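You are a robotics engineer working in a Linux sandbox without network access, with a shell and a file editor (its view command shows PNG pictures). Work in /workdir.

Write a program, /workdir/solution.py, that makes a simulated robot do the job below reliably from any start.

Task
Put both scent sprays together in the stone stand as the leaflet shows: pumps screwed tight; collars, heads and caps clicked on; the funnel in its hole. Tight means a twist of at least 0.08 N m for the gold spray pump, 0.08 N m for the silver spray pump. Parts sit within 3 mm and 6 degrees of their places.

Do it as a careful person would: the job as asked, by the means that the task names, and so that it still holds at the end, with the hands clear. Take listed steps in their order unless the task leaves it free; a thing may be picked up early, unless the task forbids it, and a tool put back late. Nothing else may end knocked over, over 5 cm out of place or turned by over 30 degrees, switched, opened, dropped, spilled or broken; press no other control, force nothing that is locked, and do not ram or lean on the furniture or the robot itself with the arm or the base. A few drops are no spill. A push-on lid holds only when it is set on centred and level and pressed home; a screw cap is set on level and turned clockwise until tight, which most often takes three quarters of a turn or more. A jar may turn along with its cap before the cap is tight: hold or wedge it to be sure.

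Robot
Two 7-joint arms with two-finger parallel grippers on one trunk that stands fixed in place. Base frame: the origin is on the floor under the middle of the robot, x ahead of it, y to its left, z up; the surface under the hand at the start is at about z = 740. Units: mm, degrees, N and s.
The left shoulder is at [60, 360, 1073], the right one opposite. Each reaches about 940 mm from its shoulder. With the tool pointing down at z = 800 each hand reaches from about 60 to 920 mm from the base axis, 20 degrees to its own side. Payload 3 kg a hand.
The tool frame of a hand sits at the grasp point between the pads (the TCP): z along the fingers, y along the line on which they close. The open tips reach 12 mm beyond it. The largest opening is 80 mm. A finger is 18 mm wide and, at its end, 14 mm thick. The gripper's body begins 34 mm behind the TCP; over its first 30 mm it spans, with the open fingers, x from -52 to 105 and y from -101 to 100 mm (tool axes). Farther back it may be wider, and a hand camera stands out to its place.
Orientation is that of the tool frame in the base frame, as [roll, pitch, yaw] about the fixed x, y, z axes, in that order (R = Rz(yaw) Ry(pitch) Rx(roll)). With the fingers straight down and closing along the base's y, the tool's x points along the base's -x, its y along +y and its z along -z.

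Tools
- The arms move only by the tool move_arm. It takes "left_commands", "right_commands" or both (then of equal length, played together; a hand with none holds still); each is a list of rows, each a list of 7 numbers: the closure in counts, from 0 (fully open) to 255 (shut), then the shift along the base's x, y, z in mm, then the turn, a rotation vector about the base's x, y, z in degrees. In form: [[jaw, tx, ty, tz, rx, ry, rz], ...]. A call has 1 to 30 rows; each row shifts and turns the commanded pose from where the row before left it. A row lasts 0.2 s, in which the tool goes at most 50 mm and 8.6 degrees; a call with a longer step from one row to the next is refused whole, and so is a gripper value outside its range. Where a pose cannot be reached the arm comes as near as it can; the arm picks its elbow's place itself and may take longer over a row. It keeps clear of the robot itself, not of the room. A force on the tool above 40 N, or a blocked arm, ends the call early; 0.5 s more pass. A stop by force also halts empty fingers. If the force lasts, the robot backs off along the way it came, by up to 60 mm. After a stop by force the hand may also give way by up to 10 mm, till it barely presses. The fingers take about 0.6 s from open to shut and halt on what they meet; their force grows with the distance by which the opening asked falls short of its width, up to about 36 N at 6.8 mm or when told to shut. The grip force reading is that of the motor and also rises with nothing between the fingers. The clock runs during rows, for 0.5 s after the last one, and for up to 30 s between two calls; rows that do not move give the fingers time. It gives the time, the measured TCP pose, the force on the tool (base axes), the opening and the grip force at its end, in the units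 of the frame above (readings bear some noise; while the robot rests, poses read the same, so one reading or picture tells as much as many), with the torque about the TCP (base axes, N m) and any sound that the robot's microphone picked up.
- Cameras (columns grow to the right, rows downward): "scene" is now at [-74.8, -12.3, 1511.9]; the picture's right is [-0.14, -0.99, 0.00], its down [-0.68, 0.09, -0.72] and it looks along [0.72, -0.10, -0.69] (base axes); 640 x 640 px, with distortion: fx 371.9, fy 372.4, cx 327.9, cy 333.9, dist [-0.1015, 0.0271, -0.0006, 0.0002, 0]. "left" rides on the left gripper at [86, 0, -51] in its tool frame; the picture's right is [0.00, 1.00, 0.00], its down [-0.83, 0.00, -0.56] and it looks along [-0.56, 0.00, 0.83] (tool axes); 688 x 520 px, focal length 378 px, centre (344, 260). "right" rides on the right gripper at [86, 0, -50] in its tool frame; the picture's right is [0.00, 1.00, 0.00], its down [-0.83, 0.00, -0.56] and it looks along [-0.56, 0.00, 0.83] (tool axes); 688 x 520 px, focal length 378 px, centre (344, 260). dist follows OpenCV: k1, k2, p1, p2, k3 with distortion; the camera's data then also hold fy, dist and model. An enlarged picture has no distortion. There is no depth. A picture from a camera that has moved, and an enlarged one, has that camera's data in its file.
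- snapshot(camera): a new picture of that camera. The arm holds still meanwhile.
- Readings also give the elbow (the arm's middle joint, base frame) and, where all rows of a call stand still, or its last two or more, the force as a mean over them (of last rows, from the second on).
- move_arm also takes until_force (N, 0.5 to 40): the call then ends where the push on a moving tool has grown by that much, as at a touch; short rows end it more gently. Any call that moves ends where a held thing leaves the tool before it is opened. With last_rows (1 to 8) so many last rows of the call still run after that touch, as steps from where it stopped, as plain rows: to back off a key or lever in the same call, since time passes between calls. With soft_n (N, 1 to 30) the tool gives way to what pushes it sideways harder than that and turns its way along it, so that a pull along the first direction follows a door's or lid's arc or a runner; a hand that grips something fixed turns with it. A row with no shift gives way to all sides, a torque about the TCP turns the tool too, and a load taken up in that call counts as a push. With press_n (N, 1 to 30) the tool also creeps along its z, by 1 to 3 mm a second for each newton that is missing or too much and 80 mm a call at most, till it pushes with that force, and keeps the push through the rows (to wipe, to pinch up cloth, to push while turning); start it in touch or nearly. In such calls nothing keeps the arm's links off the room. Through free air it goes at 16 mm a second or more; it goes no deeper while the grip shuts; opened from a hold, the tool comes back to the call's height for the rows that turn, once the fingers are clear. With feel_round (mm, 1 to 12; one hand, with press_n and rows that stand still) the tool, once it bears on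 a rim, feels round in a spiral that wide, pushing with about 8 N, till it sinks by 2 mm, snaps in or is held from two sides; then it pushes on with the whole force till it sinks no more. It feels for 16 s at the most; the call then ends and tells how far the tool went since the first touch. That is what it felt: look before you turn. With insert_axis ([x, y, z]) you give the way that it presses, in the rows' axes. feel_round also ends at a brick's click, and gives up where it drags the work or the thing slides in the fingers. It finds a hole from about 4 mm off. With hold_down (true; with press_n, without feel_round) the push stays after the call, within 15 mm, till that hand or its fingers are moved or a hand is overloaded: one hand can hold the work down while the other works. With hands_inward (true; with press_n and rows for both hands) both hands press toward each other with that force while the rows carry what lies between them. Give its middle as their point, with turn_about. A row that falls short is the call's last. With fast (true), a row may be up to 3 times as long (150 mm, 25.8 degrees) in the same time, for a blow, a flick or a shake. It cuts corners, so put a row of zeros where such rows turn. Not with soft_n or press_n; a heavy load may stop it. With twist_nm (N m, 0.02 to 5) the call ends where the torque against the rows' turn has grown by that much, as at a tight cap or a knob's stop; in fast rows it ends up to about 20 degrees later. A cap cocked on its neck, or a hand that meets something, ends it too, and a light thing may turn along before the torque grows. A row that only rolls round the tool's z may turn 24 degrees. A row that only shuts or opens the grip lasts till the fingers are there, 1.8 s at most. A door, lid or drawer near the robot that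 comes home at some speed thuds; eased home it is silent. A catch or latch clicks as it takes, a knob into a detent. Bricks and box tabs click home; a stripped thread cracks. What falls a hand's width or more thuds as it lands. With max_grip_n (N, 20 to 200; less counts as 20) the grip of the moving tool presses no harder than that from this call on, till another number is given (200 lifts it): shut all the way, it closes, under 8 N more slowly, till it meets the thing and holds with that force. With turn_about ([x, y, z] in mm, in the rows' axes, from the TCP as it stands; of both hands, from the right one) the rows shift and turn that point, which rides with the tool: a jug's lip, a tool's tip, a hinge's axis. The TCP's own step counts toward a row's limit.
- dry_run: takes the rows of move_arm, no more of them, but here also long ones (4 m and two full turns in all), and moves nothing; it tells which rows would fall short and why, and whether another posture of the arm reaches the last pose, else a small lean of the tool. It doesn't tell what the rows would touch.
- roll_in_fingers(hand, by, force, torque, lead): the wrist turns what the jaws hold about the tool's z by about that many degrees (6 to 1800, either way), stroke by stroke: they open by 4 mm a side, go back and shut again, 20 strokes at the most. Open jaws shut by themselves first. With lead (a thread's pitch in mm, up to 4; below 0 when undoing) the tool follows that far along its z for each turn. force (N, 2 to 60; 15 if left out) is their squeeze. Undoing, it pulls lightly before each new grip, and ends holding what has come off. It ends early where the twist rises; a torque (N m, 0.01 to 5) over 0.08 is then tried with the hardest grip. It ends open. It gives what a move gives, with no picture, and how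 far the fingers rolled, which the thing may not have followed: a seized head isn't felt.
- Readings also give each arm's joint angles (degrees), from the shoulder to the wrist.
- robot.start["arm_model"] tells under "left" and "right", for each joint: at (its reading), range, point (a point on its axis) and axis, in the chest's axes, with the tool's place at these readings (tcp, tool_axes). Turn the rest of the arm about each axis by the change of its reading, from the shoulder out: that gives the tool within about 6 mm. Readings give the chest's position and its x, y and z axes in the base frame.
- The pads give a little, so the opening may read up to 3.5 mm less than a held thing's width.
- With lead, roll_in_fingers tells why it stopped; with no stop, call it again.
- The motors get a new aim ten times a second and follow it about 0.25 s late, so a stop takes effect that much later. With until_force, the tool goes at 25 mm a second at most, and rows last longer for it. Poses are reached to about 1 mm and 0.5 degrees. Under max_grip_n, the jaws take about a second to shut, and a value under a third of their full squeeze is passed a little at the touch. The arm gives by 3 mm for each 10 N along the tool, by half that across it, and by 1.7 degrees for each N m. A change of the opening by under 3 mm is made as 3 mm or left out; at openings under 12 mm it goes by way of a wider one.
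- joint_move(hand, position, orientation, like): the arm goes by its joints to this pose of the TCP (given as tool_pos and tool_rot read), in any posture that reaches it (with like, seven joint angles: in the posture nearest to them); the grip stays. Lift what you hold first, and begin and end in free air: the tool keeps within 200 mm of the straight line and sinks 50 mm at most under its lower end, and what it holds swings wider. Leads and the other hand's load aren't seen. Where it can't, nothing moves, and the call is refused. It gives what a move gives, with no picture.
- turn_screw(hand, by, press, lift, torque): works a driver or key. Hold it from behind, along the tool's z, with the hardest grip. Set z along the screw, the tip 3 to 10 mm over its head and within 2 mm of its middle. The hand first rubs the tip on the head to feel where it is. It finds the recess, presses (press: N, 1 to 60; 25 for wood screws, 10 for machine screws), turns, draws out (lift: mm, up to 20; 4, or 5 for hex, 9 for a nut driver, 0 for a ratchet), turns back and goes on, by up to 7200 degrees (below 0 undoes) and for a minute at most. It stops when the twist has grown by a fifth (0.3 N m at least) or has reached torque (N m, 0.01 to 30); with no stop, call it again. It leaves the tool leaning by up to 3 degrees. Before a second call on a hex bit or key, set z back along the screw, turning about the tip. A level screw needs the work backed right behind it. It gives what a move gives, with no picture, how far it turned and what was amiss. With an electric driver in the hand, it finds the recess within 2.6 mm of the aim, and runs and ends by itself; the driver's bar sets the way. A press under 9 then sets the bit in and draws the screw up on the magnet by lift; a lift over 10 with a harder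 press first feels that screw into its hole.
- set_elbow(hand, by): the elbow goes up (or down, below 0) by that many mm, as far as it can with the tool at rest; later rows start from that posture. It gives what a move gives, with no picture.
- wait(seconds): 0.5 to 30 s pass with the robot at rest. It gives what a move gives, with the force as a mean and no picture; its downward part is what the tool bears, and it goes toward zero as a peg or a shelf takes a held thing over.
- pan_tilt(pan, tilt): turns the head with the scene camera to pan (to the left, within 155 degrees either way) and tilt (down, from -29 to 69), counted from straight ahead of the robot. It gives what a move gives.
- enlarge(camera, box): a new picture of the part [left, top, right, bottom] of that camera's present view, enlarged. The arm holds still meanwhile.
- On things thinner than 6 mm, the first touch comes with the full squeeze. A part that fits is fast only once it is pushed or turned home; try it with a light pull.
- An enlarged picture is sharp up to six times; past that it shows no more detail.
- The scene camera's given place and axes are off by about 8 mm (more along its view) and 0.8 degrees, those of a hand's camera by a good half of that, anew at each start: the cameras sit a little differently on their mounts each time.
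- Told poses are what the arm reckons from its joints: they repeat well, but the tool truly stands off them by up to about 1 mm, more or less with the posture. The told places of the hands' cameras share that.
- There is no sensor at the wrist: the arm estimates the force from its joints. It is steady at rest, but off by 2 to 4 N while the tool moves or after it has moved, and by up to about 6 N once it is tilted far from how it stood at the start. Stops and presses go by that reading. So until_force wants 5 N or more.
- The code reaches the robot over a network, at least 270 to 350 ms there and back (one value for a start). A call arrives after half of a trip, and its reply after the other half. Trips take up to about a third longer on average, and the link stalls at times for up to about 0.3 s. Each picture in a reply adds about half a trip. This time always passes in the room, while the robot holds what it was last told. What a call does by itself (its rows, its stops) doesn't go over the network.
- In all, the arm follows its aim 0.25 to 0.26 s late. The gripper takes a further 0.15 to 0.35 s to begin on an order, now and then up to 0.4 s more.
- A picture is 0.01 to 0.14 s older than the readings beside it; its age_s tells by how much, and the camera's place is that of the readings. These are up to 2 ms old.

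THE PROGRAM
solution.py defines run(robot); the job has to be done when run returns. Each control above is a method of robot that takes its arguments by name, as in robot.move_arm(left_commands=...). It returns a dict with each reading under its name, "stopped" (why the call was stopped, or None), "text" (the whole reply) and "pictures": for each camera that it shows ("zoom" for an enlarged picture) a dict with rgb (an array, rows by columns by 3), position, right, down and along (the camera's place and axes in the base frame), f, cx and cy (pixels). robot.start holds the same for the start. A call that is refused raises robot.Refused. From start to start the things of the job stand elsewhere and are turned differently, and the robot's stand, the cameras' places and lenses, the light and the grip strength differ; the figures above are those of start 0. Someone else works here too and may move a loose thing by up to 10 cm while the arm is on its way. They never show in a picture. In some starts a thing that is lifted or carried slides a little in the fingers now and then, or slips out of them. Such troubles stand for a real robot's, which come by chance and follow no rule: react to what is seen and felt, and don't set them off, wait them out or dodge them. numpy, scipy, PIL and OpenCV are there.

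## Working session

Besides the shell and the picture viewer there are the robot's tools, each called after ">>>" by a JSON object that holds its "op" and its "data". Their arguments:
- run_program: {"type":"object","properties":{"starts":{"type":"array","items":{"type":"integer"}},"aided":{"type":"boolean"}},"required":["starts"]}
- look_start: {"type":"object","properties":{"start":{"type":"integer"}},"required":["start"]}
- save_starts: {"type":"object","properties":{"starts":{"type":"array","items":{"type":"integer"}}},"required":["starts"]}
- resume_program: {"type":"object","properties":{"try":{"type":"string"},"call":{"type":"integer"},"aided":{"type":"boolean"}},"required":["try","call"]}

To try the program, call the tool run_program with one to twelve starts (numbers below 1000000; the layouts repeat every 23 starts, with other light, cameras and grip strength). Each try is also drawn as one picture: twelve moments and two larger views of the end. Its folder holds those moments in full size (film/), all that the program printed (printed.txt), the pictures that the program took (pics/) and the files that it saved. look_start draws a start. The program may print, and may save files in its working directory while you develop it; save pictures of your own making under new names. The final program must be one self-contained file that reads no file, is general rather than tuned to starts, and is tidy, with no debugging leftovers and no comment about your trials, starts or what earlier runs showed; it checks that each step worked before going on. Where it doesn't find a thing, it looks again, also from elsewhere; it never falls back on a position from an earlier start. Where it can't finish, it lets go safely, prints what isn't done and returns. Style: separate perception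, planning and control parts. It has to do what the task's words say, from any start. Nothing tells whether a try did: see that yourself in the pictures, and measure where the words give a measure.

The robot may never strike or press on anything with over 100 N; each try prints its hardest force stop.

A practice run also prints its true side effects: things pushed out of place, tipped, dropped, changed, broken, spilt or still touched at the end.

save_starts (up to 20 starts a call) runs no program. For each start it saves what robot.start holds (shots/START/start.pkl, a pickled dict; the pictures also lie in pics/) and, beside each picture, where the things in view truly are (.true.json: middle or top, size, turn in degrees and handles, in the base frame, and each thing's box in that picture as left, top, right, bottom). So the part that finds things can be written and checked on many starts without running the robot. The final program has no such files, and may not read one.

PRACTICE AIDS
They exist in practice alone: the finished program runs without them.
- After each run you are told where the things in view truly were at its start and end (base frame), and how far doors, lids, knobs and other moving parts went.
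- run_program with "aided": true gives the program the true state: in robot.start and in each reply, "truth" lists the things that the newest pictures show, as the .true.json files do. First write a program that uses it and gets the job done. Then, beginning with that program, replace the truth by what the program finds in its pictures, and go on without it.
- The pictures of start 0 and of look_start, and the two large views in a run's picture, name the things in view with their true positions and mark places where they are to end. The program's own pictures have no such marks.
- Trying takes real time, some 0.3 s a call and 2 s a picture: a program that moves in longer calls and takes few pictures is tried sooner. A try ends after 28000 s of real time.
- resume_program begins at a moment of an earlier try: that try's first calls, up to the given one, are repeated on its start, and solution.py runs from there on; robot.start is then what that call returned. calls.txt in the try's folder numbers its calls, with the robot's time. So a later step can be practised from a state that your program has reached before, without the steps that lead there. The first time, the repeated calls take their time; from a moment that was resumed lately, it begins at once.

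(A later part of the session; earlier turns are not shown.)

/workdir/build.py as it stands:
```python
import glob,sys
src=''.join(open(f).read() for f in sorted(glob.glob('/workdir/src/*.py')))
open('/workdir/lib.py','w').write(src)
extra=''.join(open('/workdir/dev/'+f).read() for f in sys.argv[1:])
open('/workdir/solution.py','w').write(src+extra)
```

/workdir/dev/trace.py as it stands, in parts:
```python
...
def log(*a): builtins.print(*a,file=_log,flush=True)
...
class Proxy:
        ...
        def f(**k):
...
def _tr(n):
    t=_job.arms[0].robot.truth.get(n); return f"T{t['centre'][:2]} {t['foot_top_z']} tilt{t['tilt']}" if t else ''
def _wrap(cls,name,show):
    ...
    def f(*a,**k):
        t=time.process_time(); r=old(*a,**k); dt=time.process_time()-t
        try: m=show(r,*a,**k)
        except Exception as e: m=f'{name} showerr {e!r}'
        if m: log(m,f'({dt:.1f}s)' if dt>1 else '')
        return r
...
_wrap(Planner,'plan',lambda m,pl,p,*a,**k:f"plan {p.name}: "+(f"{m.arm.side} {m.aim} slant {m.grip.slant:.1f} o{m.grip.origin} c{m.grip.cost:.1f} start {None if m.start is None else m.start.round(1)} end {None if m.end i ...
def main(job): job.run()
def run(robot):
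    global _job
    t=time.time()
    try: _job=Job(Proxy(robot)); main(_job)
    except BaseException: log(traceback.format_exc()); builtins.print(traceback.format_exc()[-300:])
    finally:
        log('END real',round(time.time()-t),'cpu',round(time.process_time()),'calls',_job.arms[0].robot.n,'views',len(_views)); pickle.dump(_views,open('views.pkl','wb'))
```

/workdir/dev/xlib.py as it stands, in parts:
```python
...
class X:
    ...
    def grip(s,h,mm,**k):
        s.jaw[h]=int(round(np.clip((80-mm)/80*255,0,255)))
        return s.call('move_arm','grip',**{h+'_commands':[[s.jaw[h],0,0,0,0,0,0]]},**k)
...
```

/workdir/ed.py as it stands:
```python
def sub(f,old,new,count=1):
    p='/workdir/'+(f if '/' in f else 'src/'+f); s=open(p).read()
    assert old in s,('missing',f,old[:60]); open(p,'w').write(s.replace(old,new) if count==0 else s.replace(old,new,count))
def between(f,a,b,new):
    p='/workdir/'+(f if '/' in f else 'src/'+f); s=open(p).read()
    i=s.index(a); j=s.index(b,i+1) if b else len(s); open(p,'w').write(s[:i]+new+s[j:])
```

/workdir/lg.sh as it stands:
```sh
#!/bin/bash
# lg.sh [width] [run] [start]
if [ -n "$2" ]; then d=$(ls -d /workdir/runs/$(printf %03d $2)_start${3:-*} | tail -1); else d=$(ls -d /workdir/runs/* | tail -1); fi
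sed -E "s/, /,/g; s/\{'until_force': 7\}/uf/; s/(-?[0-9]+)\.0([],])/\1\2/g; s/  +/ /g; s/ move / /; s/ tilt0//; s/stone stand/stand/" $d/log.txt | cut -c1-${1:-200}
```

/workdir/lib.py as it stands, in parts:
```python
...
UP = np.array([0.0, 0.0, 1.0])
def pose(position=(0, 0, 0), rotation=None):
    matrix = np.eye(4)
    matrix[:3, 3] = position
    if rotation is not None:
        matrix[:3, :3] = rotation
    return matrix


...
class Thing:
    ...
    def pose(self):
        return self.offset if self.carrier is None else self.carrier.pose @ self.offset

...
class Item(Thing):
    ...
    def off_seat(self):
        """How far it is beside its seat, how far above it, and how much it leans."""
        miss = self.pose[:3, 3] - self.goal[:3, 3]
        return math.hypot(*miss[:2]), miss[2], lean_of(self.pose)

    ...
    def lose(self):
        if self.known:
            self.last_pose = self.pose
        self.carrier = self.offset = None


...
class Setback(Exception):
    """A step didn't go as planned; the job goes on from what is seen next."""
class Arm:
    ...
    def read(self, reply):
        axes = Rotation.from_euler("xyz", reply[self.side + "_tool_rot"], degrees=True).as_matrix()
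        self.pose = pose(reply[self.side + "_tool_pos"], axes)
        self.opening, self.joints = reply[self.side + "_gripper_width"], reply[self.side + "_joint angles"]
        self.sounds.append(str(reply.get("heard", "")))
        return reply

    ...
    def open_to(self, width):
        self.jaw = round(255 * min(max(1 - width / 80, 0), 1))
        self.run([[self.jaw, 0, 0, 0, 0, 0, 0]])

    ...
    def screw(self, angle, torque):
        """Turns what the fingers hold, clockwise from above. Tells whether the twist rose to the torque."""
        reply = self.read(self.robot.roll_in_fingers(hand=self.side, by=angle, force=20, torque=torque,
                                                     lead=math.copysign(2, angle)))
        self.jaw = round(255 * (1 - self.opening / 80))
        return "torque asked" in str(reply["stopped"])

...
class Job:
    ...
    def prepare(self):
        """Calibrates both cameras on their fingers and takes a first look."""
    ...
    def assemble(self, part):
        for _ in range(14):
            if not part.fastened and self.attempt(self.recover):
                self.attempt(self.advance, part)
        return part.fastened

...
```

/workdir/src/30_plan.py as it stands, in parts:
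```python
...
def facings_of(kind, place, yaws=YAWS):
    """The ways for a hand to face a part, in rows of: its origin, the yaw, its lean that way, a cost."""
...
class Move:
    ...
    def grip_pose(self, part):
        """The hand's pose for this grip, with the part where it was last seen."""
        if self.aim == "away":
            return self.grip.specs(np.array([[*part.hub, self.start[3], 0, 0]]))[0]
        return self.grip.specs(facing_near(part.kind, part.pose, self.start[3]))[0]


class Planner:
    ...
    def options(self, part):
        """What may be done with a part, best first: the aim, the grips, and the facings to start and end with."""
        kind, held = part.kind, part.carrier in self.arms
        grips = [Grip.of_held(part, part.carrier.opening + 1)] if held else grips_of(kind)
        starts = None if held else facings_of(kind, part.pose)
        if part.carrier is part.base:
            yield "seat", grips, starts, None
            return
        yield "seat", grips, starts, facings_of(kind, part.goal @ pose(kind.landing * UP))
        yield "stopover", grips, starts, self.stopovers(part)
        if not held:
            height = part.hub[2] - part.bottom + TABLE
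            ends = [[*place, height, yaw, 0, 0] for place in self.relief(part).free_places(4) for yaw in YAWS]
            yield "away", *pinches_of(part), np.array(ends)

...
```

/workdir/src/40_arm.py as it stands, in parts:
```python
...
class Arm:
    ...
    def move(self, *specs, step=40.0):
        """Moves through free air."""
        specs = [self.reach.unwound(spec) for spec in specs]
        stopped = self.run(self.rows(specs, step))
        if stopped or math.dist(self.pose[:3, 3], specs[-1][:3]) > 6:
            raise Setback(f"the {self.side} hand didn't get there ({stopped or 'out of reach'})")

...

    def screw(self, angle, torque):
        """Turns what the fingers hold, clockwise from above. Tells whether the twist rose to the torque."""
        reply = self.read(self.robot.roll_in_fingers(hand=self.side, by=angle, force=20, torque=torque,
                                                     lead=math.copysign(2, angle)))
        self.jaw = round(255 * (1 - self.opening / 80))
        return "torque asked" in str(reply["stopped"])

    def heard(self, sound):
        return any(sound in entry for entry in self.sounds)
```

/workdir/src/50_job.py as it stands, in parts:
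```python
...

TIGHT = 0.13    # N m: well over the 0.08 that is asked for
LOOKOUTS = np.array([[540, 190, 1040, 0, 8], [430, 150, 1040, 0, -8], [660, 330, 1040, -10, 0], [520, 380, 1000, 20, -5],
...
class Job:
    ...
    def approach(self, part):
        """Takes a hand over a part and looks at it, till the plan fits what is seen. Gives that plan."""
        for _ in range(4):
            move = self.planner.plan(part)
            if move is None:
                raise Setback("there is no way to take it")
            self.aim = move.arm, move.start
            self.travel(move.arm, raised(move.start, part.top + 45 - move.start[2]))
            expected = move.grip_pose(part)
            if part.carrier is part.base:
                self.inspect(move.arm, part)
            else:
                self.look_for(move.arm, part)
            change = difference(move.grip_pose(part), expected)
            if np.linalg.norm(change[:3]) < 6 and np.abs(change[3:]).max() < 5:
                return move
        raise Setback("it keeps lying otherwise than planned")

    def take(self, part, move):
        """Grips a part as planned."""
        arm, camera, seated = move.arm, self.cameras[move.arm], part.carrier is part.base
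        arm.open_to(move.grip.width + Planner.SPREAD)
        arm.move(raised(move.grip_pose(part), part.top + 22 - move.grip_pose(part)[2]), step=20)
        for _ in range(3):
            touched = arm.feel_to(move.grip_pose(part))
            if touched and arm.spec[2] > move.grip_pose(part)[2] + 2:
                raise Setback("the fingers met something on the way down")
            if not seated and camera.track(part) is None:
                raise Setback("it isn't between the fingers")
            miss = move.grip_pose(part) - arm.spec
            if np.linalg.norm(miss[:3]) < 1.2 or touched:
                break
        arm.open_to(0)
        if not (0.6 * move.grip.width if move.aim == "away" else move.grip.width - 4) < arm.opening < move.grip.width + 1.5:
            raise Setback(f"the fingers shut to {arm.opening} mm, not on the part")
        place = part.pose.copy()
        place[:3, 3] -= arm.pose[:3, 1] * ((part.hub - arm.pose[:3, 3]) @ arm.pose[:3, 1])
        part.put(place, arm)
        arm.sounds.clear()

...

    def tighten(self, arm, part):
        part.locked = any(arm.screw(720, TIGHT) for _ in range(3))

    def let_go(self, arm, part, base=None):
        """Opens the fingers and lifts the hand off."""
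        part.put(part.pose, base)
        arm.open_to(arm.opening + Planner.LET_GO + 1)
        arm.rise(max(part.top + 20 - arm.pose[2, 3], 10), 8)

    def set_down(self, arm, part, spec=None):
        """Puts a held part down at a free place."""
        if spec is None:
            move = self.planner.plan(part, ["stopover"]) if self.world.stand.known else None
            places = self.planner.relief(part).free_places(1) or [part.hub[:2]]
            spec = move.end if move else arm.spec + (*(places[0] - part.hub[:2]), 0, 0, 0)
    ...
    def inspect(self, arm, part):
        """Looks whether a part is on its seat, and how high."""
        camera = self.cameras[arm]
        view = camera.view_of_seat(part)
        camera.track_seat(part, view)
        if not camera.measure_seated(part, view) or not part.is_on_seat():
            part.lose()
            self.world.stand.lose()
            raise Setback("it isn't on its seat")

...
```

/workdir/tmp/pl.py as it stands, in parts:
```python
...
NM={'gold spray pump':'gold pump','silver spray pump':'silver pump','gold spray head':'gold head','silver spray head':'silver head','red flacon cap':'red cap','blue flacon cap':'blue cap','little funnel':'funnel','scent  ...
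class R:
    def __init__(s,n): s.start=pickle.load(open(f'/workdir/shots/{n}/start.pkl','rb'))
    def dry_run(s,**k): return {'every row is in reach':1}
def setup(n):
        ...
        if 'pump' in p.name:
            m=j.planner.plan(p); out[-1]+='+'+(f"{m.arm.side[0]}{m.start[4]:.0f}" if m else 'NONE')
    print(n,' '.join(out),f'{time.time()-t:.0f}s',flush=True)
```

>>> {"op": "run_program", "data": {"starts": [2], "aided": true}}

```text
start 2: the program ran to its end; ended at 717 s after 259 calls; force stops 0; side effects: none; picture: runs/023_start2/film.png
truly, at the start (base frame, mm): stone stand middle [420.0, 17.0, 753.0], turned 5.0 degrees; pink flacon middle [717.0, 235.0, 777.0], turned -49.0 degrees; blue flacon middle [691.0, 48.0, 777.0], turned -72.0 degrees; little funnel middle [735.0, -225.0, 800.0], turned -90.0 degrees; gold spray pump middle [554.0, -172.0, 751.0], turned 125.0 degrees; gold collar middle [567.0, 408.0, 747.0], turned 81.0 degrees; gold spray head middle [699.0, 133.0, 748.0], turned 65.0 degrees; red flacon cap middle [801.0, -89.0, 758.0], turned 164.0 degrees; silver spray pump middle [775.0, 19.0, 751.0], turned 160.0 degrees; silver collar middle [636.0, 472.0, 747.0], turned -125.0 degrees; silver spray head middle [686.0, 386.0, 748.0], turned -169.0 degrees; blue flacon cap middle [649.0, -291.0, 758.0], turned -61.0 degrees
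truly, at the end (base frame, mm): stone stand middle [419.0, 18.0, 753.0], turned 5.0 degrees; pink flacon middle [368.0, 12.0, 785.0], turned -85.0 degrees; blue flacon middle [437.0, 19.0, 785.0], turned -177.0 degrees; little funnel middle [735.0, -225.0, 800.0], turned -90.0 degrees; gold spray pump middle [368.0, 12.0, 799.0], turned 26.0 degrees; gold collar middle [567.0, 408.0, 747.0], turned 81.0 degrees; red flacon cap middle [801.0, -89.0, 758.0], turned 164.0 degrees; silver spray pump middle [437.0, 19.0, 798.0], turned -136.0 degrees; silver collar middle [636.0, 472.0, 747.0], turned -125.0 degrees; silver spray head middle [686.0, 386.0, 748.0], turned -169.0 degrees; blue flacon cap middle [649.0, -291.0, 758.0], turned -61.0 degrees
```

```bash
cd /workdir && ./lg.sh 520 | sed -E 's/ q\[[^]]*\]//; s/the twist at the wrist rose to the torque asked for/TQ/' | grep -E "roll|seated|PRINT|^plan.*start \[| T \{|Error|END" | cut -c1-300
```

```text
plan pink flacon: left seat slant 0.0 o[ 0. 0. 51.7] c0.2 start [718.9 236.6 791.6 -48.6 -0. ] end [369.8 12.6 799.4 -84.8 -0. ] 
 seated pink flacon v27 s0.66 True [0.07 0.19 0.06] T[368,13] [748,822] 
plan blue flacon: left seat slant 7.5 o[ 6.46 0. 51.28] c0.0 start [693.2 48.9 791.5 -71.4 7.5] end [ 439.1 18.1 800.7 -174.7 7.5] 
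 seated blue flacon v38 s0.64 True [0.03 1.3 0.02] T[438,18] [748,822] 
plan gold pump: right seat slant 52.5 o[44.78 0. 40.34] c0.9 start [ 567.6 -191.9 755.2 -55.1 -37.5] end [371.8 8.4 825.2 135. 52.5] 
 seated gold pump v50 s0.83 True [0.2 6.13 0.07] T[368,12] [766,839] 
plan gold pump: right seat slant 0.0 o[ 0. 0. 57.7] c0.0 start [366.6 12.4 824.6 90. -0. ] end None 
 seated gold pump v51 s0.81 True [0.3 5.84 0.12] T[368,12] [766,839] 
 [269] roll r {'by': 720,'force': 20,'torque': 0.13,'lead': 2.0} -> [367.4,11.7,821.7] F[0.8,-1.8,2.5] w32.2 STOP TQ {'fingers rolled': 664,'strokes': 6}
 [284] roll r {'by': 90,'force': 20,'torque': 0.08,'lead': 2.0} -> [367.8,12,821.6] F[0,-0.4,1.8] w32.2 STOP TQ {'fingers rolled': 39,'strokes': 2}
 [297] roll r {'by': 90,'force': 20,'torque': 0.13,'lead': 2.0} -> [367.8,11.9,821.6] F[0.7,-0.2,1.1] w32.2 STOP TQ {'fingers rolled': 19,'strokes': 2}
 [304] roll r {'by': -60,'force': 20,'torque': 0.08,'lead': -2.0} -> [367.7,12.1,822] F[0.4,0.8,0.4] w32.2 {'fingers rolled': -60,'strokes': 1}
 [312] roll r {'by': -60,'force': 20,'torque': 0.08,'lead': -2.0} -> [367.4,11.7,822.5] F[-0.4,0.2,-0.3] w32.2 {'fingers rolled': -60,'strokes': 1}
 seated gold pump v52 s0.79 True [0.05 2.29 0.23] T[368,12] [763,836] 
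plan silver pump: left stopover slant 105.0 o[52.82 0. -8.85] c0.8 start [792.4 14.1 755.6 -20.2 15. ] end [ 561. 183.6 755.6 -105. 15. ] (4.6s)
plan silver pump: left seat slant 52.5 o[44.78 0. 40.34] c0.9 start [ 559.3 176.6 757.1 -104.3 -37.4] end [ 440.1 22.4 824.7 -120. 52.5] 
 seated silver pump v77 s0.69 True [0.03 6.67 0.08] T[438,19] [766,839] 
plan silver pump: left seat slant 0.0 o[ 0. 0. 57.7] c0.0 start [438.8 18.6 825.5 -90. 0.1] end None 
 seated silver pump v78 s0.66 True [0.03 6.1 0.07] T[438,19] [766,839] 
 [576] roll l {'by': 720,'force': 20,'torque': 0.13,'lead': 2.0} -> [438.2,19.3,822.7] F[-0.9,1.5,1] w32.2 STOP TQ {'fingers rolled': 696,'strokes': 6}
 [591] roll l {'by': 90,'force': 20,'torque': 0.08,'lead': 2.0} -> [438,19.7,822.9] F[-0.2,0.3,0.4] w32.2 STOP TQ {'fingers rolled': 25,'strokes': 2}
 T {'name': 'silver spray pump','centre': [437,19,799],'size': [21,21,73],'yaw': -12,'tilt': 0,'foot_top_z': [762,835]}
 [616] roll l {'by': 90,'force': 20,'torque': 0.13,'lead': 2.0} -> [438.1,20.2,823] F[-0.5,-0.7,1.5] w32.5 STOP TQ {'fingers rolled': 63,'strokes': 2}
 T {'name': 'silver spray pump','centre': [438,19,798],'size': [21,21,73],'yaw': -87,'tilt': 0,'foot_top_z': [762,835]}
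 [636] roll l {'by': 90,'force': 20,'torque': 0.13,'lead': 2.0} -> [438.2,20.1,823.2] F[-0.1,1.7,0.2] w32.5 STOP TQ {'fingers rolled': 22,'strokes': 2}
 T {'name': 'silver spray pump','centre': [437,19,798],'size': [21,21,73],'yaw': -127,'tilt': 0,'foot_top_z': [761,834]}
 [657] roll l {'by': 90,'force': 20,'torque': 0.2,'lead': 2.0} -> [438,20,823.1] F[-0.3,1.2,-0.1] w33.2 STOP TQ {'fingers rolled': 11,'strokes': 2}
 T {'name': 'silver spray pump','centre': [438,19,798],'size': [21,21,73],'yaw': -134,'tilt': 0,'foot_top_z': [761,834]}
 [674] roll l {'by': 90,'force': 20,'torque': 0.3,'lead': 2.0} -> [438.3,21.3,823.1] F[0,-0.5,0.5] w32.2 {'fingers rolled': 90,'strokes': 2}
 T {'name': 'silver spray pump','centre': [437,19,798],'size': [21,21,73],'yaw': -136,'tilt': 0,'foot_top_z': [761,834]}
 [698] roll l {'by': 90,'force': 20,'torque': 0.45,'lead': 2.0} -> [437.8,20.2,823] F[1.2,0.5,0.3] w31.8 {'fingers rolled': 90,'strokes': 2}
 T {'name': 'silver spray pump','centre': [438,19,798],'size': [21,21,73],'yaw': -136,'tilt': 0,'foot_top_z': [761,834]}
 [713] roll l {'by': 90,'force': 20,'torque': 0.7,'lead': 2.0} -> [438.3,19.7,823.3] F[0.2,-0.2,-0.2] w32.2 {'fingers rolled': 90,'strokes': 2}
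 T {'name': 'silver spray pump','centre': [437,19,798],'size': [21,21,73],'yaw': -136,'tilt': 0,'foot_top_z': [761,834]}
 seated silver pump v79 s0.65 True [0.4 0.52 0.08] T[437,19] [761,834] 
END real 599 cpu 34 calls 259 views 80
```

```bash
cd /workdir && cat > dev/strip.py <<'E'
def main(job):
    job.prepare()
    job.assemble(job.world.parts[0])
    def t(arm,part):
        R=arm.robot; h=arm.side
        def T(): t=R.truth.get('gold pump'); f=R.truth.get('pink flacon'); return t['yaw'],t['foot_top_z'],f['yaw']
        log('T0',T()); arm.screw(540,.25); log('T1',T())
        def step(a,dz=0):
            r=arm.read(R.move_arm(**{h+'_commands':[[arm.jaw,0,0,dz,0,0,a]]*1+[[arm.jaw,0,0,0,0,0,0]]*2})); return r[h+'_moment'],r[h+'_contact_force'],r[h+'_joint angles'][6]
        for s in range(5):
            arm.run([[arm.jaw,0,0,0,0,0,20]]*2)
            if s==0:
                for k in range(4): log('M free',*step(-10))
                arm.run([[arm.jaw,0,0,0,0,0,20]]*2)
            arm.open_to(0); log('M shut',*step(0))
            for k in range(8): log('M',*step(-10,-.055),T())
            arm.open_to(32); arm.run([[arm.jaw,0,0,0,0,0,20]]*2)
        part.locked=True
    job.tighten=t
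    job.assemble(job.world.parts[2])
E
python3 build.py trace.py strip.py
```

```text
(no output)
```

>>> {"op": "run_program", "data": {"starts": [3], "aided": true}}

```text
start 3: the program ran to its end; ended at 386 s after 226 calls; force stops 0; side effects: none; picture: runs/024_start3/film.png
truly, at the start (base frame, mm): stone stand middle [520.0, 100.0, 753.0], turned 31.0 degrees; pink flacon middle [591.0, 332.0, 777.0], turned 6.0 degrees; blue flacon middle [730.0, 351.0, 777.0], turned 168.0 degrees; little funnel middle [735.0, -225.0, 800.0], turned -90.0 degrees; gold spray pump middle [597.0, -111.0, 751.0], turned 27.0 degrees; gold collar middle [687.0, 69.0, 747.0], turned -34.0 degrees; gold spray head middle [758.0, 133.0, 748.0], turned -117.0 degrees; red flacon cap middle [666.0, -214.0, 758.0], turned 51.0 degrees; silver spray pump middle [456.0, -86.0, 751.0], turned 21.0 degrees; silver collar middle [494.0, 307.0, 747.0], turned -7.0 degrees; silver spray head middle [737.0, 7.0, 748.0], turned -38.0 degrees; blue flacon cap middle [670.0, -313.0, 758.0], turned 61.0 degrees; scent spray leaflet middle [939.0, 57.0, 873.0], turned -91.0 degrees
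truly, at the end (base frame, mm): stone stand middle [521.0, 100.0, 753.0], turned 29.0 degrees; pink flacon middle [475.0, 75.0, 785.0], turned 32.0 degrees; blue flacon middle [730.0, 351.0, 777.0], turned 168.0 degrees; little funnel middle [735.0, -225.0, 800.0], turned -90.0 degrees; gold spray pump middle [475.0, 75.0, 798.0], turned 45.0 degrees; gold collar middle [687.0, 69.0, 747.0], turned -34.0 degrees; gold spray head middle [758.0, 133.0, 748.0], turned -117.0 degrees; red flacon cap middle [666.0, -214.0, 758.0], turned 51.0 degrees; silver spray pump middle [456.0, -86.0, 751.0], turned 21.0 degrees; silver collar middle [494.0, 307.0, 747.0], turned -7.0 degrees; silver spray head middle [737.0, 7.0, 748.0], turned -38.0 degrees; blue flacon cap middle [670.0, -313.0, 758.0], turned 61.0 degrees
gold pump: it isn't between the fingers
gold pump: the gold pump isn't where it was
```

```bash
cd /workdir && ./lg.sh 520 | sed -E 's/ q\[[^]]*\]//; s/the twist at the wrist rose to the torque asked for/TQ/' | grep -E "roll|seated|PRINT|^plan.*start \[|^T|^M|Error|END" | cut -c1-200
```

```text
plan pink flacon: left seat slant -7.5 o[-6.46 0. 51.28] c0.0 start [591.2 333.4 791.5 -83.5 -7.5] end [476.6 72.8 799.6 -58.4 -7.5] 
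 seated pink flacon v27 s0.64 True [0.2 0.18 0.16] T[475,73] [748,822] 
plan gold pump: left seat slant 52.5 o[44.78 0. 40.34] c0.9 start [ 577. -121.2 755.1 -152.9 -37.6] end [ 478.2 76.6 825.2 -120. 52.5] 
PRINT gold pump: it isn't between the fingers
plan gold pump: left seat slant -60.0 o[-49.38 0. 34.17] c0.9 start [ 575.5 -122.8 755.1 27.1 30.3] end [475.9 67.6 825. -90. -60. ] 
PRINT gold pump: the gold pump isn't where it was
plan gold pump: right seat slant 52.5 o[44.78 0. 40.34] c0.9 start [ 564. -219.4 755. -47. -37.7] end [478.2 68.4 825.2 120. 52.5] 
 seated gold pump v52 s0.81 True [0.05 5.88 0.01] T[477,72] [766,839] 
plan gold pump: left seat slant 0.0 o[ 0. 0. 57.7] c0.0 start [476.4 72.1 825.4 -75. -0. ] end None 
 seated gold pump v53 s0.79 True [0.14 5.93 0.01] T[477,72] [766,839] 
T0 (-136,[766,840],32.0)
 [282] roll l {'by': 540,'force': 20,'torque': 0.25,'lead': 2.0} -> [475.5,73.1,822.7] F[-0.1,-2.5,-0.8] w53.0 {'fingers rolled': 540,'strokes': 4}
T1 (57,[763,836],30.0)
M free [0.07,-0.18,-0.01] [0.9,-0.5,-1.2] -164.2
M free [0.11,-0.29,-0.01] [-1.5,-2,-0.3] -173.2
M free [-0.08,-0.12,0.16] [0.7,-0.7,-0.6] -181.8
M free [-0.19,-0.44,0] [-1.3,1.2,-1.9] -190.7
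M shut [-0.02,-0.38,0.03] [0.4,-0.8,-1.6] -155.7
M [-0.03,-0.21,-0.01] [0.1,-1.7,-0.9] -164.3 (47,[763,837],29.0)
M [-0.02,-0.01,-0.07] [1.7,-2.2,-0.4] -172.6 (37,[763,836],29.0)
M [0.06,-0.35,0.01] [-0.5,-2,-1.7] -182.0 (27,[763,837],30.0)
M [0.22,-0.17,-0.08] [0.3,-1.1,-0.7] -190.7 (17,[763,836],29.0)
M [0.23,-0.4,0.12] [-1.2,-2.4,-0.5] -199.5 (7,[763,836],29.0)
M [-0.17,0.04,0.01] [-1.8,-2.3,-0.9] -208.2 (-3,[763,836],29.0)
M [-0.04,-0.22,0.01] [-1.2,-1.9,-1.5] -208.7 (-12,[763,836],31.0)
M [0.07,-0.13,-0.03] [-2.8,-2.7,-1.1] -208.7 (-14,[763,836],31.0)
M shut [-0.13,-0.32,-0.1] [-0.9,-0.5,-2.5] -129.1
M [-0.09,-0.22,0.02] [-1,-1.7,2.4] -139.2 (-23,[763,836],31.0)
M [0.15,-0.27,-0.01] [-0.6,-2.5,-0.2] -148.9 (-33,[763,836],31.0)
M [0.03,-0.2,0.05] [-1.9,-1.7,0.9] -159.1 (-43,[763,836],30.0)
M [-0.01,0.16,0.02] [-1.9,-2.3,-0.9] -168.9 (-53,[763,836],30.0)
M [-0.22,0.05,0.09] [-1.7,-2.7,0.8] -178.8 (-63,[763,836],30.0)
M [-0.08,-0.08,0.13] [-6.3,-3.5,1.7] -188.8 (-74,[763,836],28.0)
M [-0.09,0.07,0.57] [-4.2,-0.7,0] -198.3 (-83,[763,836],28.0)
M [-0.11,0.01,0.37] [-5.2,0.4,2.5] -208.5 (-94,[763,836],28.0)
M shut [-0.01,-0.33,-0.07] [0.4,-0.1,1.4] -129.2
M [-0.06,-0.26,-0.01] [1.8,-0.3,2.3] -138.9 (-100,[762,835],30.0)
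M [0.02,-0.08,0.09] [1.2,-0.9,2.9] -148.8 (-110,[762,835],29.0)
M [-0.32,-0.44,0.11] [0.2,-2.6,1.6] -158.7 (-120,[762,835],28.0)
M [-0.26,-0.15,0.24] [0.2,-3.9,-0.1] -168.4 (-130,[762,835],28.0)
M [-0.12,-0.29,0.31] [-2.3,-4.1,3.2] -178.2 (-139,[762,835],28.0)
M [-0.21,-0.23,0.33] [-3.7,-1.6,2.7] -188.4 (-149,[762,835],28.0)
M [-0.08,-0.28,0.14] [-3.7,-2.4,5.1] -198.4 (-158,[762,835],27.0)
M [0.1,-0.05,0.06] [-3.1,-0.5,6.4] -208.4 (-168,[762,835],27.0)
M shut [0.19,-0.22,0.09] [1.6,-1.5,6.8] -128.8
M [0.01,-0.09,-0.05] [0.8,-0.4,4.3] -138.7 (-176,[762,835],30.0)
M [0.14,-0.35,0.14] [-0.5,-1.1,3.7] -148.7 (174,[762,835],30.0)
M [0.36,-0.22,-0.02] [-0.9,-3.1,4.3] -158.7 (164,[762,835],30.0)
M [0.01,-0.31,-0.09] [-1.8,-0.8,4.2] -168.6 (154,[762,835],30.0)
M [0.07,-0.06,0.07] [-2.6,-2.1,5.4] -178.6 (144,[762,835],30.0)
M [0.21,-0.07,0.06] [-2,-2.9,4.8] -188.0 (134,[762,835],27.0)
M [0.08,-0.14,0.04] [-2.3,-1,5.5] -198.2 (124,[762,835],27.0)
M [0.08,-0.06,0.1] [-3.1,-1.4,4.3] -208.0 (114,[762,835],27.0)
M shut [0.07,-0.11,-0.12] [1.1,2.8,6.9] -128.9
M [-0.23,-0.32,0] [-1,1.7,8.1] -138.6 (109,[762,835],28.0)
M [0.01,-0.1,0.14] [-1.3,-0.2,9.2] -148.7 (99,[762,835],28.0)
M [-0.03,-0.17,0.1] [0.1,-0.6,6.8] -158.5 (89,[762,835],28.0)
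M [0.06,0.19,-0.02] [1.5,0.3,7.7] -168.6 (79,[761,835],28.0)
M [0.06,-0.29,0.28] [-0.8,-0.2,8.6] -178.5 (69,[761,835],28.0)
M [0.12,-0.23,0.07] [-1.1,0.1,8.1] -188.3 (59,[761,834],27.0)
M [0.11,0.19,0.22] [-2.2,0.6,6.6] -198.2 (49,[761,834],27.0)
M [0.12,-0.07,0.28] [-4.5,1,6.8] -208.0 (40,[761,834],27.0)
 seated gold pump v54 s0.79 True [0.07 0.71 0.19] T[475,75] [761,834] 
END real 341 cpu 22 calls 226 views 55
```

```bash
cd /workdir && export OMP_NUM_THREADS=1 && ./lg.sh 200 | sed -E 's/ q\[[^]]*\]//; s/ F\[[^]]*\]//' | awk '/approach gold pump/{c++} c>=1&&c<=2' | cut -c1-170 | head -24; python3 - <<'E'
from ed import *
sub('30_plan.py','''        if part.carrier is part.base:
            yield "seat", grips, starts, None
            return
''','''        if part.carrier is part.base and kind.fastening == "screw":
            # The hand turns about the part's axis, and its tips stay clear of the flacon all the way down.
            grips = [grip for grip in grips if grip.slant == 0 and abs(grip.origin[0]) < 0.1]
            starts = facings_of(kind, part.goal @ pose(-3 * UP))
        if part.carrier is part.base:
            yield "seat", grips, starts, None
            return
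''')
between('40_arm.py',"    def screw(self","    def heard",'''    def screw(self, angle, lead, torque):
        """Turns what the fingers hold, clockwise from above. Gives how far, and whether the torque stopped it."""
        reply = self.read(self.robot.roll_in_fingers(hand=self.side, by=angle, force=20, torque=torque, lead=lead))
        self.jaw = round(255 * (1 - self.opening / 80))
        return reply.get("fingers rolled", 0), "torque asked" in str(reply["stopped"])

''')
between('50_job.py',"    def tighten(self","    def let_go",'''    def tighten(self, arm, part):
        """Screws a part down. The twist reading is rough, so it has to stop two fresh grips in a row."""
        if part.locked:     # it stuck too high before: it is cocked on the neck
            arm.screw(-240, -PITCH, TIGHT)
        left, stops = 360 * (part.off_seat()[1] / PITCH + 1.2), 0
        for _ in range(12):
            following = left > 500
            rolled, stopped = arm.screw(round(left - 400) if following else 150, PITCH if following else 0.2, TIGHT)
            left, stops = left - rolled, stops + 1 if stopped and rolled < 16 else 0
            part.locked = stops == 2 or left < 0    # past the thread's end, the pads slip at over twice the twist asked
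            if part.locked:
                return

''')
sub('50_job.py',"TIGHT = 0.13    # N m: well over the 0.08 that is asked for","TIGHT = 0.2     # N m: well over the 0.08 that is asked for\nPITCH = 2.0")
sub('50_job.py',"            expected = move.grip_pose(part)\n","            expected = move.grip_pose(part)\n")
sub('dev/trace.py',"""tilt{t['tilt']}" if t else ''""","""tilt{t['tilt']}" if t else ''""")
sub('dev/trace.py',"def main(job): job.run()","""_wrap(Arm,'screw',lambda r,a,*k:"   roll yaws "+str([(t['yaw'],t['foot_top_z']) for n,t in a.robot.truth.items() if 'pump' in n]))
def main(job): job.run()""")
E
python3 build.py trace.py; python3 tmp/pl.py 3 7 12
```

```text
== approach gold pump
plan gold pump: left seat slant 52.5 o[44.78 0. 40.34] c0.9 start [ 577. -121.2 755.1 -152.9 -37.6] end [ 478.2 76.6 825.2 -120. 52.5] 
 [81] l 1x j114 [0,0,7.5,0,0,0] -> [477.1,71.4,850.7] w44.0 
 [85] l 15x j0 [99.9,-192.6,-0.4,26.9,-7.5,-94.3] -> [577.6,-121.2,850.2] w80.0 
 recog v29 ['gold pump'] a328 -> 0.71 gold pump [628.8,-95.4,750.8] lean 90.7 hd -152.8 T[597,-111] [740,761] tilt90 
 track gold pump v30 s0.70 moved 0.12 [628.8,-95.6,750.5] lean 90.3 hd -152.9 T[597,-111] [740,761] tilt90 
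 [90] l 1x j140 [0,0,0,0,0,0] -> [577.5,-120.9,850.2] w36.6 
 [92] l 4x j140 [-2.2,-2,-67.5,-0.2,0,0.1] -> [574.5,-122.6,782.6] w36.6 
 [94] l 7x j140 [0.8,-0.3,-27.7,0.2,-0,-0.1] uf -> [576.2,-122.3,755.2] w36.6 
 track gold pump v31 s0.09 moved None [628.8,-95.6,750.5] lean 90.3 hd -152.9 T[547,-203] [737,763] tilt90 
PRINT gold pump: it isn't between the fingers
== approach gold pump
plan gold pump: left seat slant -60.0 o[-49.38 0. 34.17] c0.9 start [ 575.5 -122.8 755.1 27.1 30.3] end [475.9 67.6 825. -90. -60. ] 
 [97] l 3x j140 [0,0,35,0,0,0] -> [575.6,-122.3,789.7] w36.6 
 [103] l 28x j0 [-0.1,-0.5,16,-38.9,-19.9,180] -> [575.5,-123,806.5] w80.0 
PRINT gold pump: the gold pump isn't where it was
 [106] l 3x j0 [0,0,33,0,0,0] -> [576,-122.2,839.6] w80.0 
 [110] l 18x j0 [-196,642.2,210.4,-9.6,28.8,-17.1] -> [379.5,519.8,1049.7] w80.0 
 [113] join l {'position': [380,520,1050],'orientation': [180,0,np.float64(-170.0)],'like': [-27,-33,0,154,0,59,-17]} -> [380.2,519.9,1050.3] w80.0 
 [117] r 14x j0 [238.9,479.1,-9.4,-0,0.1,50.1] -> [619.8,-41.6,1039.8] w80.0 
 [120] r 6x j0 [-79.8,-148.4,0.2,2.8,-7.1,-39.9] -> [539.4,-189.8,1039.8] w80.0 
 recog v35 ['gold pump'] a361 -> 0.73 gold pump [523.1,-175.4,750.5] lean 90.2 hd -47.0 T[547,-203] [737,763] tilt90 Traceback (most recent call last):
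  File "/workdir/tmp/pl.py", line 26, in <module>
    j,W,by=setup(n); t=time.time(); out=[]
           ~~~~~^^^
  File "/workdir/tmp/pl.py", line 8, in setup
    j=Job(R(n)); W=j.world; by={i.name:i for i in W.items}
  File "/workdir/lib.py", line 1415, in __init__
    self.troubles = (Setback, robot.Refused)
                              ^^^^^^^^^^^^^
AttributeError: 'R' object has no attribute 'Refused'
```

```bash
cd /workdir && export OMP_NUM_THREADS=1 && python3 - <<'E'
from ed import *
sub('50_job.py',"# past the thread's end, the pads slip at over twice the twist asked","# a weak grip only slips once the thread is at its end")
sub('50_job.py','''                raise Setback("it isn't between the fingers")''','''                part.lose()
                raise Setback("it isn't between the fingers")''')
sub('50_job.py','''            raise Setback(f"the fingers shut to''','''            part.lose()
            raise Setback(f"the fingers shut to''')
sub('tmp/pl.py',"class R:\n","class R:\n    Refused=KeyError\n")
sub('tmp/pl.py','''f"{m.arm.side[0]}{m.start[4]:.0f}"''','''f"{m.arm.side[0]}{m.grip.origin[2]:.0f}"''')
E
python3 build.py trace.py; python3 tmp/pl.py 3 7 12; cat > st.sh <<'E'
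#!/bin/bash
# st.sh RUN: one-screen digest of each start of a run
for d in /workdir/runs/$(printf %03d $1)_*; do echo "## $d"; grep -E "roll |PRINT|Error|END|stopover|away|join " $d/log.txt | sed -E "s/.*roll ([lr]).*'by': (-?[0-9]+).*-> \[[^,]*,[^,]*, ([0-9.]+)\].*w[0-9.]+ q\[[^]]*\] (STOP the [a-z]+)?.*rolled': (-?[0-9]+).*/R\1 \2>\5 z\3 \4/; s/STOP the //; s/^ *roll yaws //; s/ slant.*start/ /; s/.*join ([lr]).*/J\1/; s/, /,/g; s/  +/ /g" | cut -c1-${2:-130} | awk '/^R/{printf "%s ",$0; next} /^J/{printf "%s ",$0; next} {print}'; done
E
chmod +x st.sh
```

```text
3 l(-8,-8) l(8,8) l(-38,52)+r66 l(-38,52)+r64 l(8,8) l(-8,-8) l(0,0) r(15,15) r(-8,-8) r(0,0) r(-8,-8) 5s
7 l(-8,-8) l(0,0) r(-30,60)+l66 l(-30,60)+l66 l(8,8) l(0,0) r(8,8) l(-8,-8) r(0,0) r(8,8) r(-22,-22) 3s
12 l(15,15) l(8,8) l(30,-60)+r66 r:away(0,0)>l(-45,45)+r64 l(8,8) l(8,8) l(0,0) r(0,0) r(0,0) r(30,30) r(-8,-8) 6s
```

>>> {"op": "run_program", "data": {"starts": [1,2,3,4], "aided": true}}

```text
start 1: the program ran to its end; ended at 1503 s after 803 calls; force stops 1, the hardest at 64 N; side effects: none; picture: runs/025_start1/film.png
truly, at the start (base frame, mm): stone stand middle [650.0, 65.0, 753.0], turned -95.0 degrees; pink flacon middle [618.0, 256.0, 777.0], turned 24.0 degrees; blue flacon middle [729.0, 230.0, 777.0], turned -123.0 degrees; little funnel middle [735.0, -225.0, 800.0], turned -90.0 degrees; gold spray pump middle [574.0, -85.0, 751.0], turned -47.0 degrees; gold collar middle [737.0, 333.0, 747.0], turned -24.0 degrees; gold spray head middle [572.0, -190.0, 748.0], turned 161.0 degrees; red flacon cap middle [483.0, 71.0, 758.0], turned 81.0 degrees; silver spray pump middle [749.0, -30.0, 751.0], turned 34.0 degrees; silver collar middle [743.0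, 130.0, 747.0], turned 63.0 degrees; silver spray head middle [639.0, -222.0, 748.0], turned 168.0 degrees; blue flacon cap middle [741.0, 70.0, 758.0], turned 80.0 degrees
truly, at the end (base frame, mm): stone stand middle [651.0, 65.0, 753.0], turned -95.0 degrees; pink flacon middle [559.0, 62.0, 757.0], turned 59.0 degrees; blue flacon middle [650.0, 46.0, 785.0], turned 175.0 degrees; little funnel middle [735.0, -225.0, 800.0], turned -90.0 degrees; gold spray pump middle [556.0, 49.0, 757.0], turned -15.0 degrees; gold collar middle [460.0, -81.0, 747.0], turned -75.0 degrees; gold spray head middle [572.0, -190.0, 748.0], turned 161.0 degrees; red flacon cap middle [483.0, 71.0, 758.0], turned 81.0 degrees; silver spray pump middle [650.0, 46.0, 798.0], turned 60.0 degrees; silver collar middle [743.0, 130.0, 747.0], turned 63.0 degrees; silver spray head middle [639.0, -222.0, 748.0], turned 168.0 degrees; blue flacon cap middle [741.0, 70.0, 758.0], turned 80.0 degrees
gold collar: 34 is not a number from 1 to 30
gold collar: 34 is not a number from 1 to 30
gold collar: 34 is not a number from 1 to 30
gold collar: 34 is not a number from 1 to 30
gold collar: 34 is not a number from 1 to 30
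gold collar: 34 is not a number from 1 to 30
gold collar: 34 is not a number from 1 to 30
gold collar: 34 is not a number from 1 to 30
gold collar: 34 is not a number from 1 to 30
gold collar: 34 is not a number from 1 to 30
gold collar: 34 is not a number from 1 to 30
gold collar: 34 is not a number from 1 to 30
gold collar: 34 is not a number from 1 to 30
gold collar: 34 is not a number from 1 to 30
Not done: gold collar, silver collar, gold head, silver head, red cap, blue cap, funnel

start 2: the program ran to its end; ended at 1356 s after 558 calls; force stops 0; side effects: none; picture: runs/025_start2/film.png
truly, at the start (base frame, mm): stone stand middle [420.0, 17.0, 753.0], turned 5.0 degrees; pink flacon middle [717.0, 235.0, 777.0], turned -49.0 degrees; blue flacon middle [691.0, 48.0, 777.0], turned -72.0 degrees; little funnel middle [735.0, -225.0, 800.0], turned -90.0 degrees; gold spray pump middle [554.0, -172.0, 751.0], turned 125.0 degrees; gold collar middle [567.0, 408.0, 747.0], turned 81.0 degrees; gold spray head middle [699.0, 133.0, 748.0], turned 65.0 degrees; red flacon cap middle [801.0, -89.0, 758.0], turned 164.0 degrees; silver spray pump middle [775.0, 19.0, 751.0], turned 160.0 degrees; silver collar middle [636.0, 472.0, 747.0], turned -125.0 degrees; silver spray head middle [686.0, 386.0, 748.0], turned -169.0 degrees; blue flacon cap middle [649.0, -291.0, 758.0], turned -61.0 degrees
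truly, at the end (base frame, mm): stone stand middle [420.0, 17.0, 753.0], turned 5.0 degrees; pink flacon middle [369.0, 12.0, 785.0], turned -85.0 degrees; blue flacon middle [438.0, 19.0, 785.0], turned -175.0 degrees; little funnel middle [490.0, 23.0, 768.0], turned -180.0 degrees; gold spray pump middle [369.0, 12.0, 798.0], turned 134.0 degrees; gold collar middle [369.0, 12.0, 818.0], turned 36.0 degrees; gold spray head middle [369.0, 12.0, 835.0], turned 34.0 degrees; red flacon cap middle [369.0, 12.0, 833.0], turned -150.0 degrees; silver spray pump middle [438.0, 19.0, 798.0], turned -105.0 degrees; silver collar middle [438.0, 19.0, 818.0], turned 174.0 degrees; silver spray head middle [438.0, 18.0, 835.0], turned 147.0 degrees; blue flacon cap middle [438.0, 19.0, 833.0], turned -16.0 degrees
red cap: it isn't between the fingers
red cap: it isn't between the fingers
Both sprays are put together.

start 3: the program ran to its end; ended at 854 s after 451 calls; force stops 0; side effects: none; picture: runs/025_start3/film.png
truly, at the start (base frame, mm): stone stand middle [520.0, 100.0, 753.0], turned 31.0 degrees; pink flacon middle [591.0, 332.0, 777.0], turned 6.0 degrees; blue flacon middle [730.0, 351.0, 777.0], turned 168.0 degrees; little funnel middle [735.0, -225.0, 800.0], turned -90.0 degrees; gold spray pump middle [597.0, -111.0, 751.0], turned 27.0 degrees; gold collar middle [687.0, 69.0, 747.0], turned -34.0 degrees; gold spray head middle [758.0, 133.0, 748.0], turned -117.0 degrees; red flacon cap middle [666.0, -214.0, 758.0], turned 51.0 degrees; silver spray pump middle [456.0, -86.0, 751.0], turned 21.0 degrees; silver collar middle [494.0, 307.0, 747.0], turned -7.0 degrees; silver spray head middle [737.0, 7.0, 748.0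], turned -38.0 degrees; blue flacon cap middle [670.0, -313.0, 758.0], turned 61.0 degrees; scent spray leaflet middle [939.0, 57.0, 873.0], turned -91.0 degrees
truly, at the end (base frame, mm): stone stand middle [520.0, 100.0, 753.0], turned 31.0 degrees; pink flacon middle [476.0, 72.0, 785.0], turned 31.0 degrees; blue flacon middle [536.0, 109.0, 785.0], turned 32.0 degrees; little funnel middle [580.0, 137.0, 768.0], turned -150.0 degrees; gold spray pump middle [476.0, 72.0, 798.0], turned -120.0 degrees; gold collar middle [476.0, 72.0, 818.0], turned -64.0 degrees; gold spray head middle [476.0, 72.0, 835.0], turned -147.0 degrees; red flacon cap middle [476.0, 72.0, 833.0], turned -40.0 degrees; silver spray pump middle [536.0, 109.0, 798.0], turned -104.0 degrees; silver collar middle [536.0, 109.0, 818.0], turned -38.0 degrees; silver spray head middle [536.0, 109.0, 835.0], turned -83.0 degrees; blue flacon cap middle [536.0, 109.0, 833.0], turned 105.0 degrees
Both sprays are put together.

start 4: the program ran to its end; ended at 1489 s after 615 calls; force stops 0; side effects: none; picture: runs/025_start4/film.png
truly, at the start (base frame, mm): stone stand middle [455.0, 39.0, 753.0], turned 89.0 degrees; pink flacon middle [540.0, 366.0, 777.0], turned -123.0 degrees; blue flacon middle [695.0, 389.0, 777.0], turned 143.0 degrees; little funnel middle [735.0, -275.0, 800.0], turned -90.0 degrees; gold spray pump middle [668.0, 109.0, 751.0], turned -17.0 degrees; gold collar middle [654.0, 255.0, 747.0], turned 70.0 degrees; gold spray head middle [574.0, 116.0, 748.0], turned 54.0 degrees; red flacon cap middle [644.0, -254.0, 758.0], turned 130.0 degrees; silver spray pump middle [712.0, 18.0, 751.0], turned 168.0 degrees; silver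 collar middle [786.0, 27.0, 747.0], turned 172.0 degrees; silver spray head middle [618.0, -58.0, 748.0], turned 97.0 degrees; blue flacon cap middle [816.0, -204.0, 758.0], turned -38.0 degrees
truly, at the end (base frame, mm): stone stand middle [453.0, 33.0, 753.0], turned 88.0 degrees; pink flacon middle [452.0, -19.0, 785.0], turned 179.0 degrees; blue flacon middle [453.0, 50.0, 785.0], turned 88.0 degrees; little funnel middle [455.0, 103.0, 768.0], turned -75.0 degrees; gold spray head middle [452.0, -19.0, 835.0], turned 55.0 degrees; red flacon cap middle [452.0, -19.0, 833.0], turned -169.0 degrees; silver spray pump middle [453.0, 50.0, 798.0], turned -136.0 degrees; silver collar middle [453.0, 50.0, 818.0], turned 129.0 degrees; silver spray head middle [453.0, 50.0, 837.0], turned 78.0 degrees; blue flacon cap middle [453.0, 50.0, 833.0], turned -23.0 degrees
silver pump: it doesn't go in
blue cap: it isn't between the fingers
Both sprays are put together.
```

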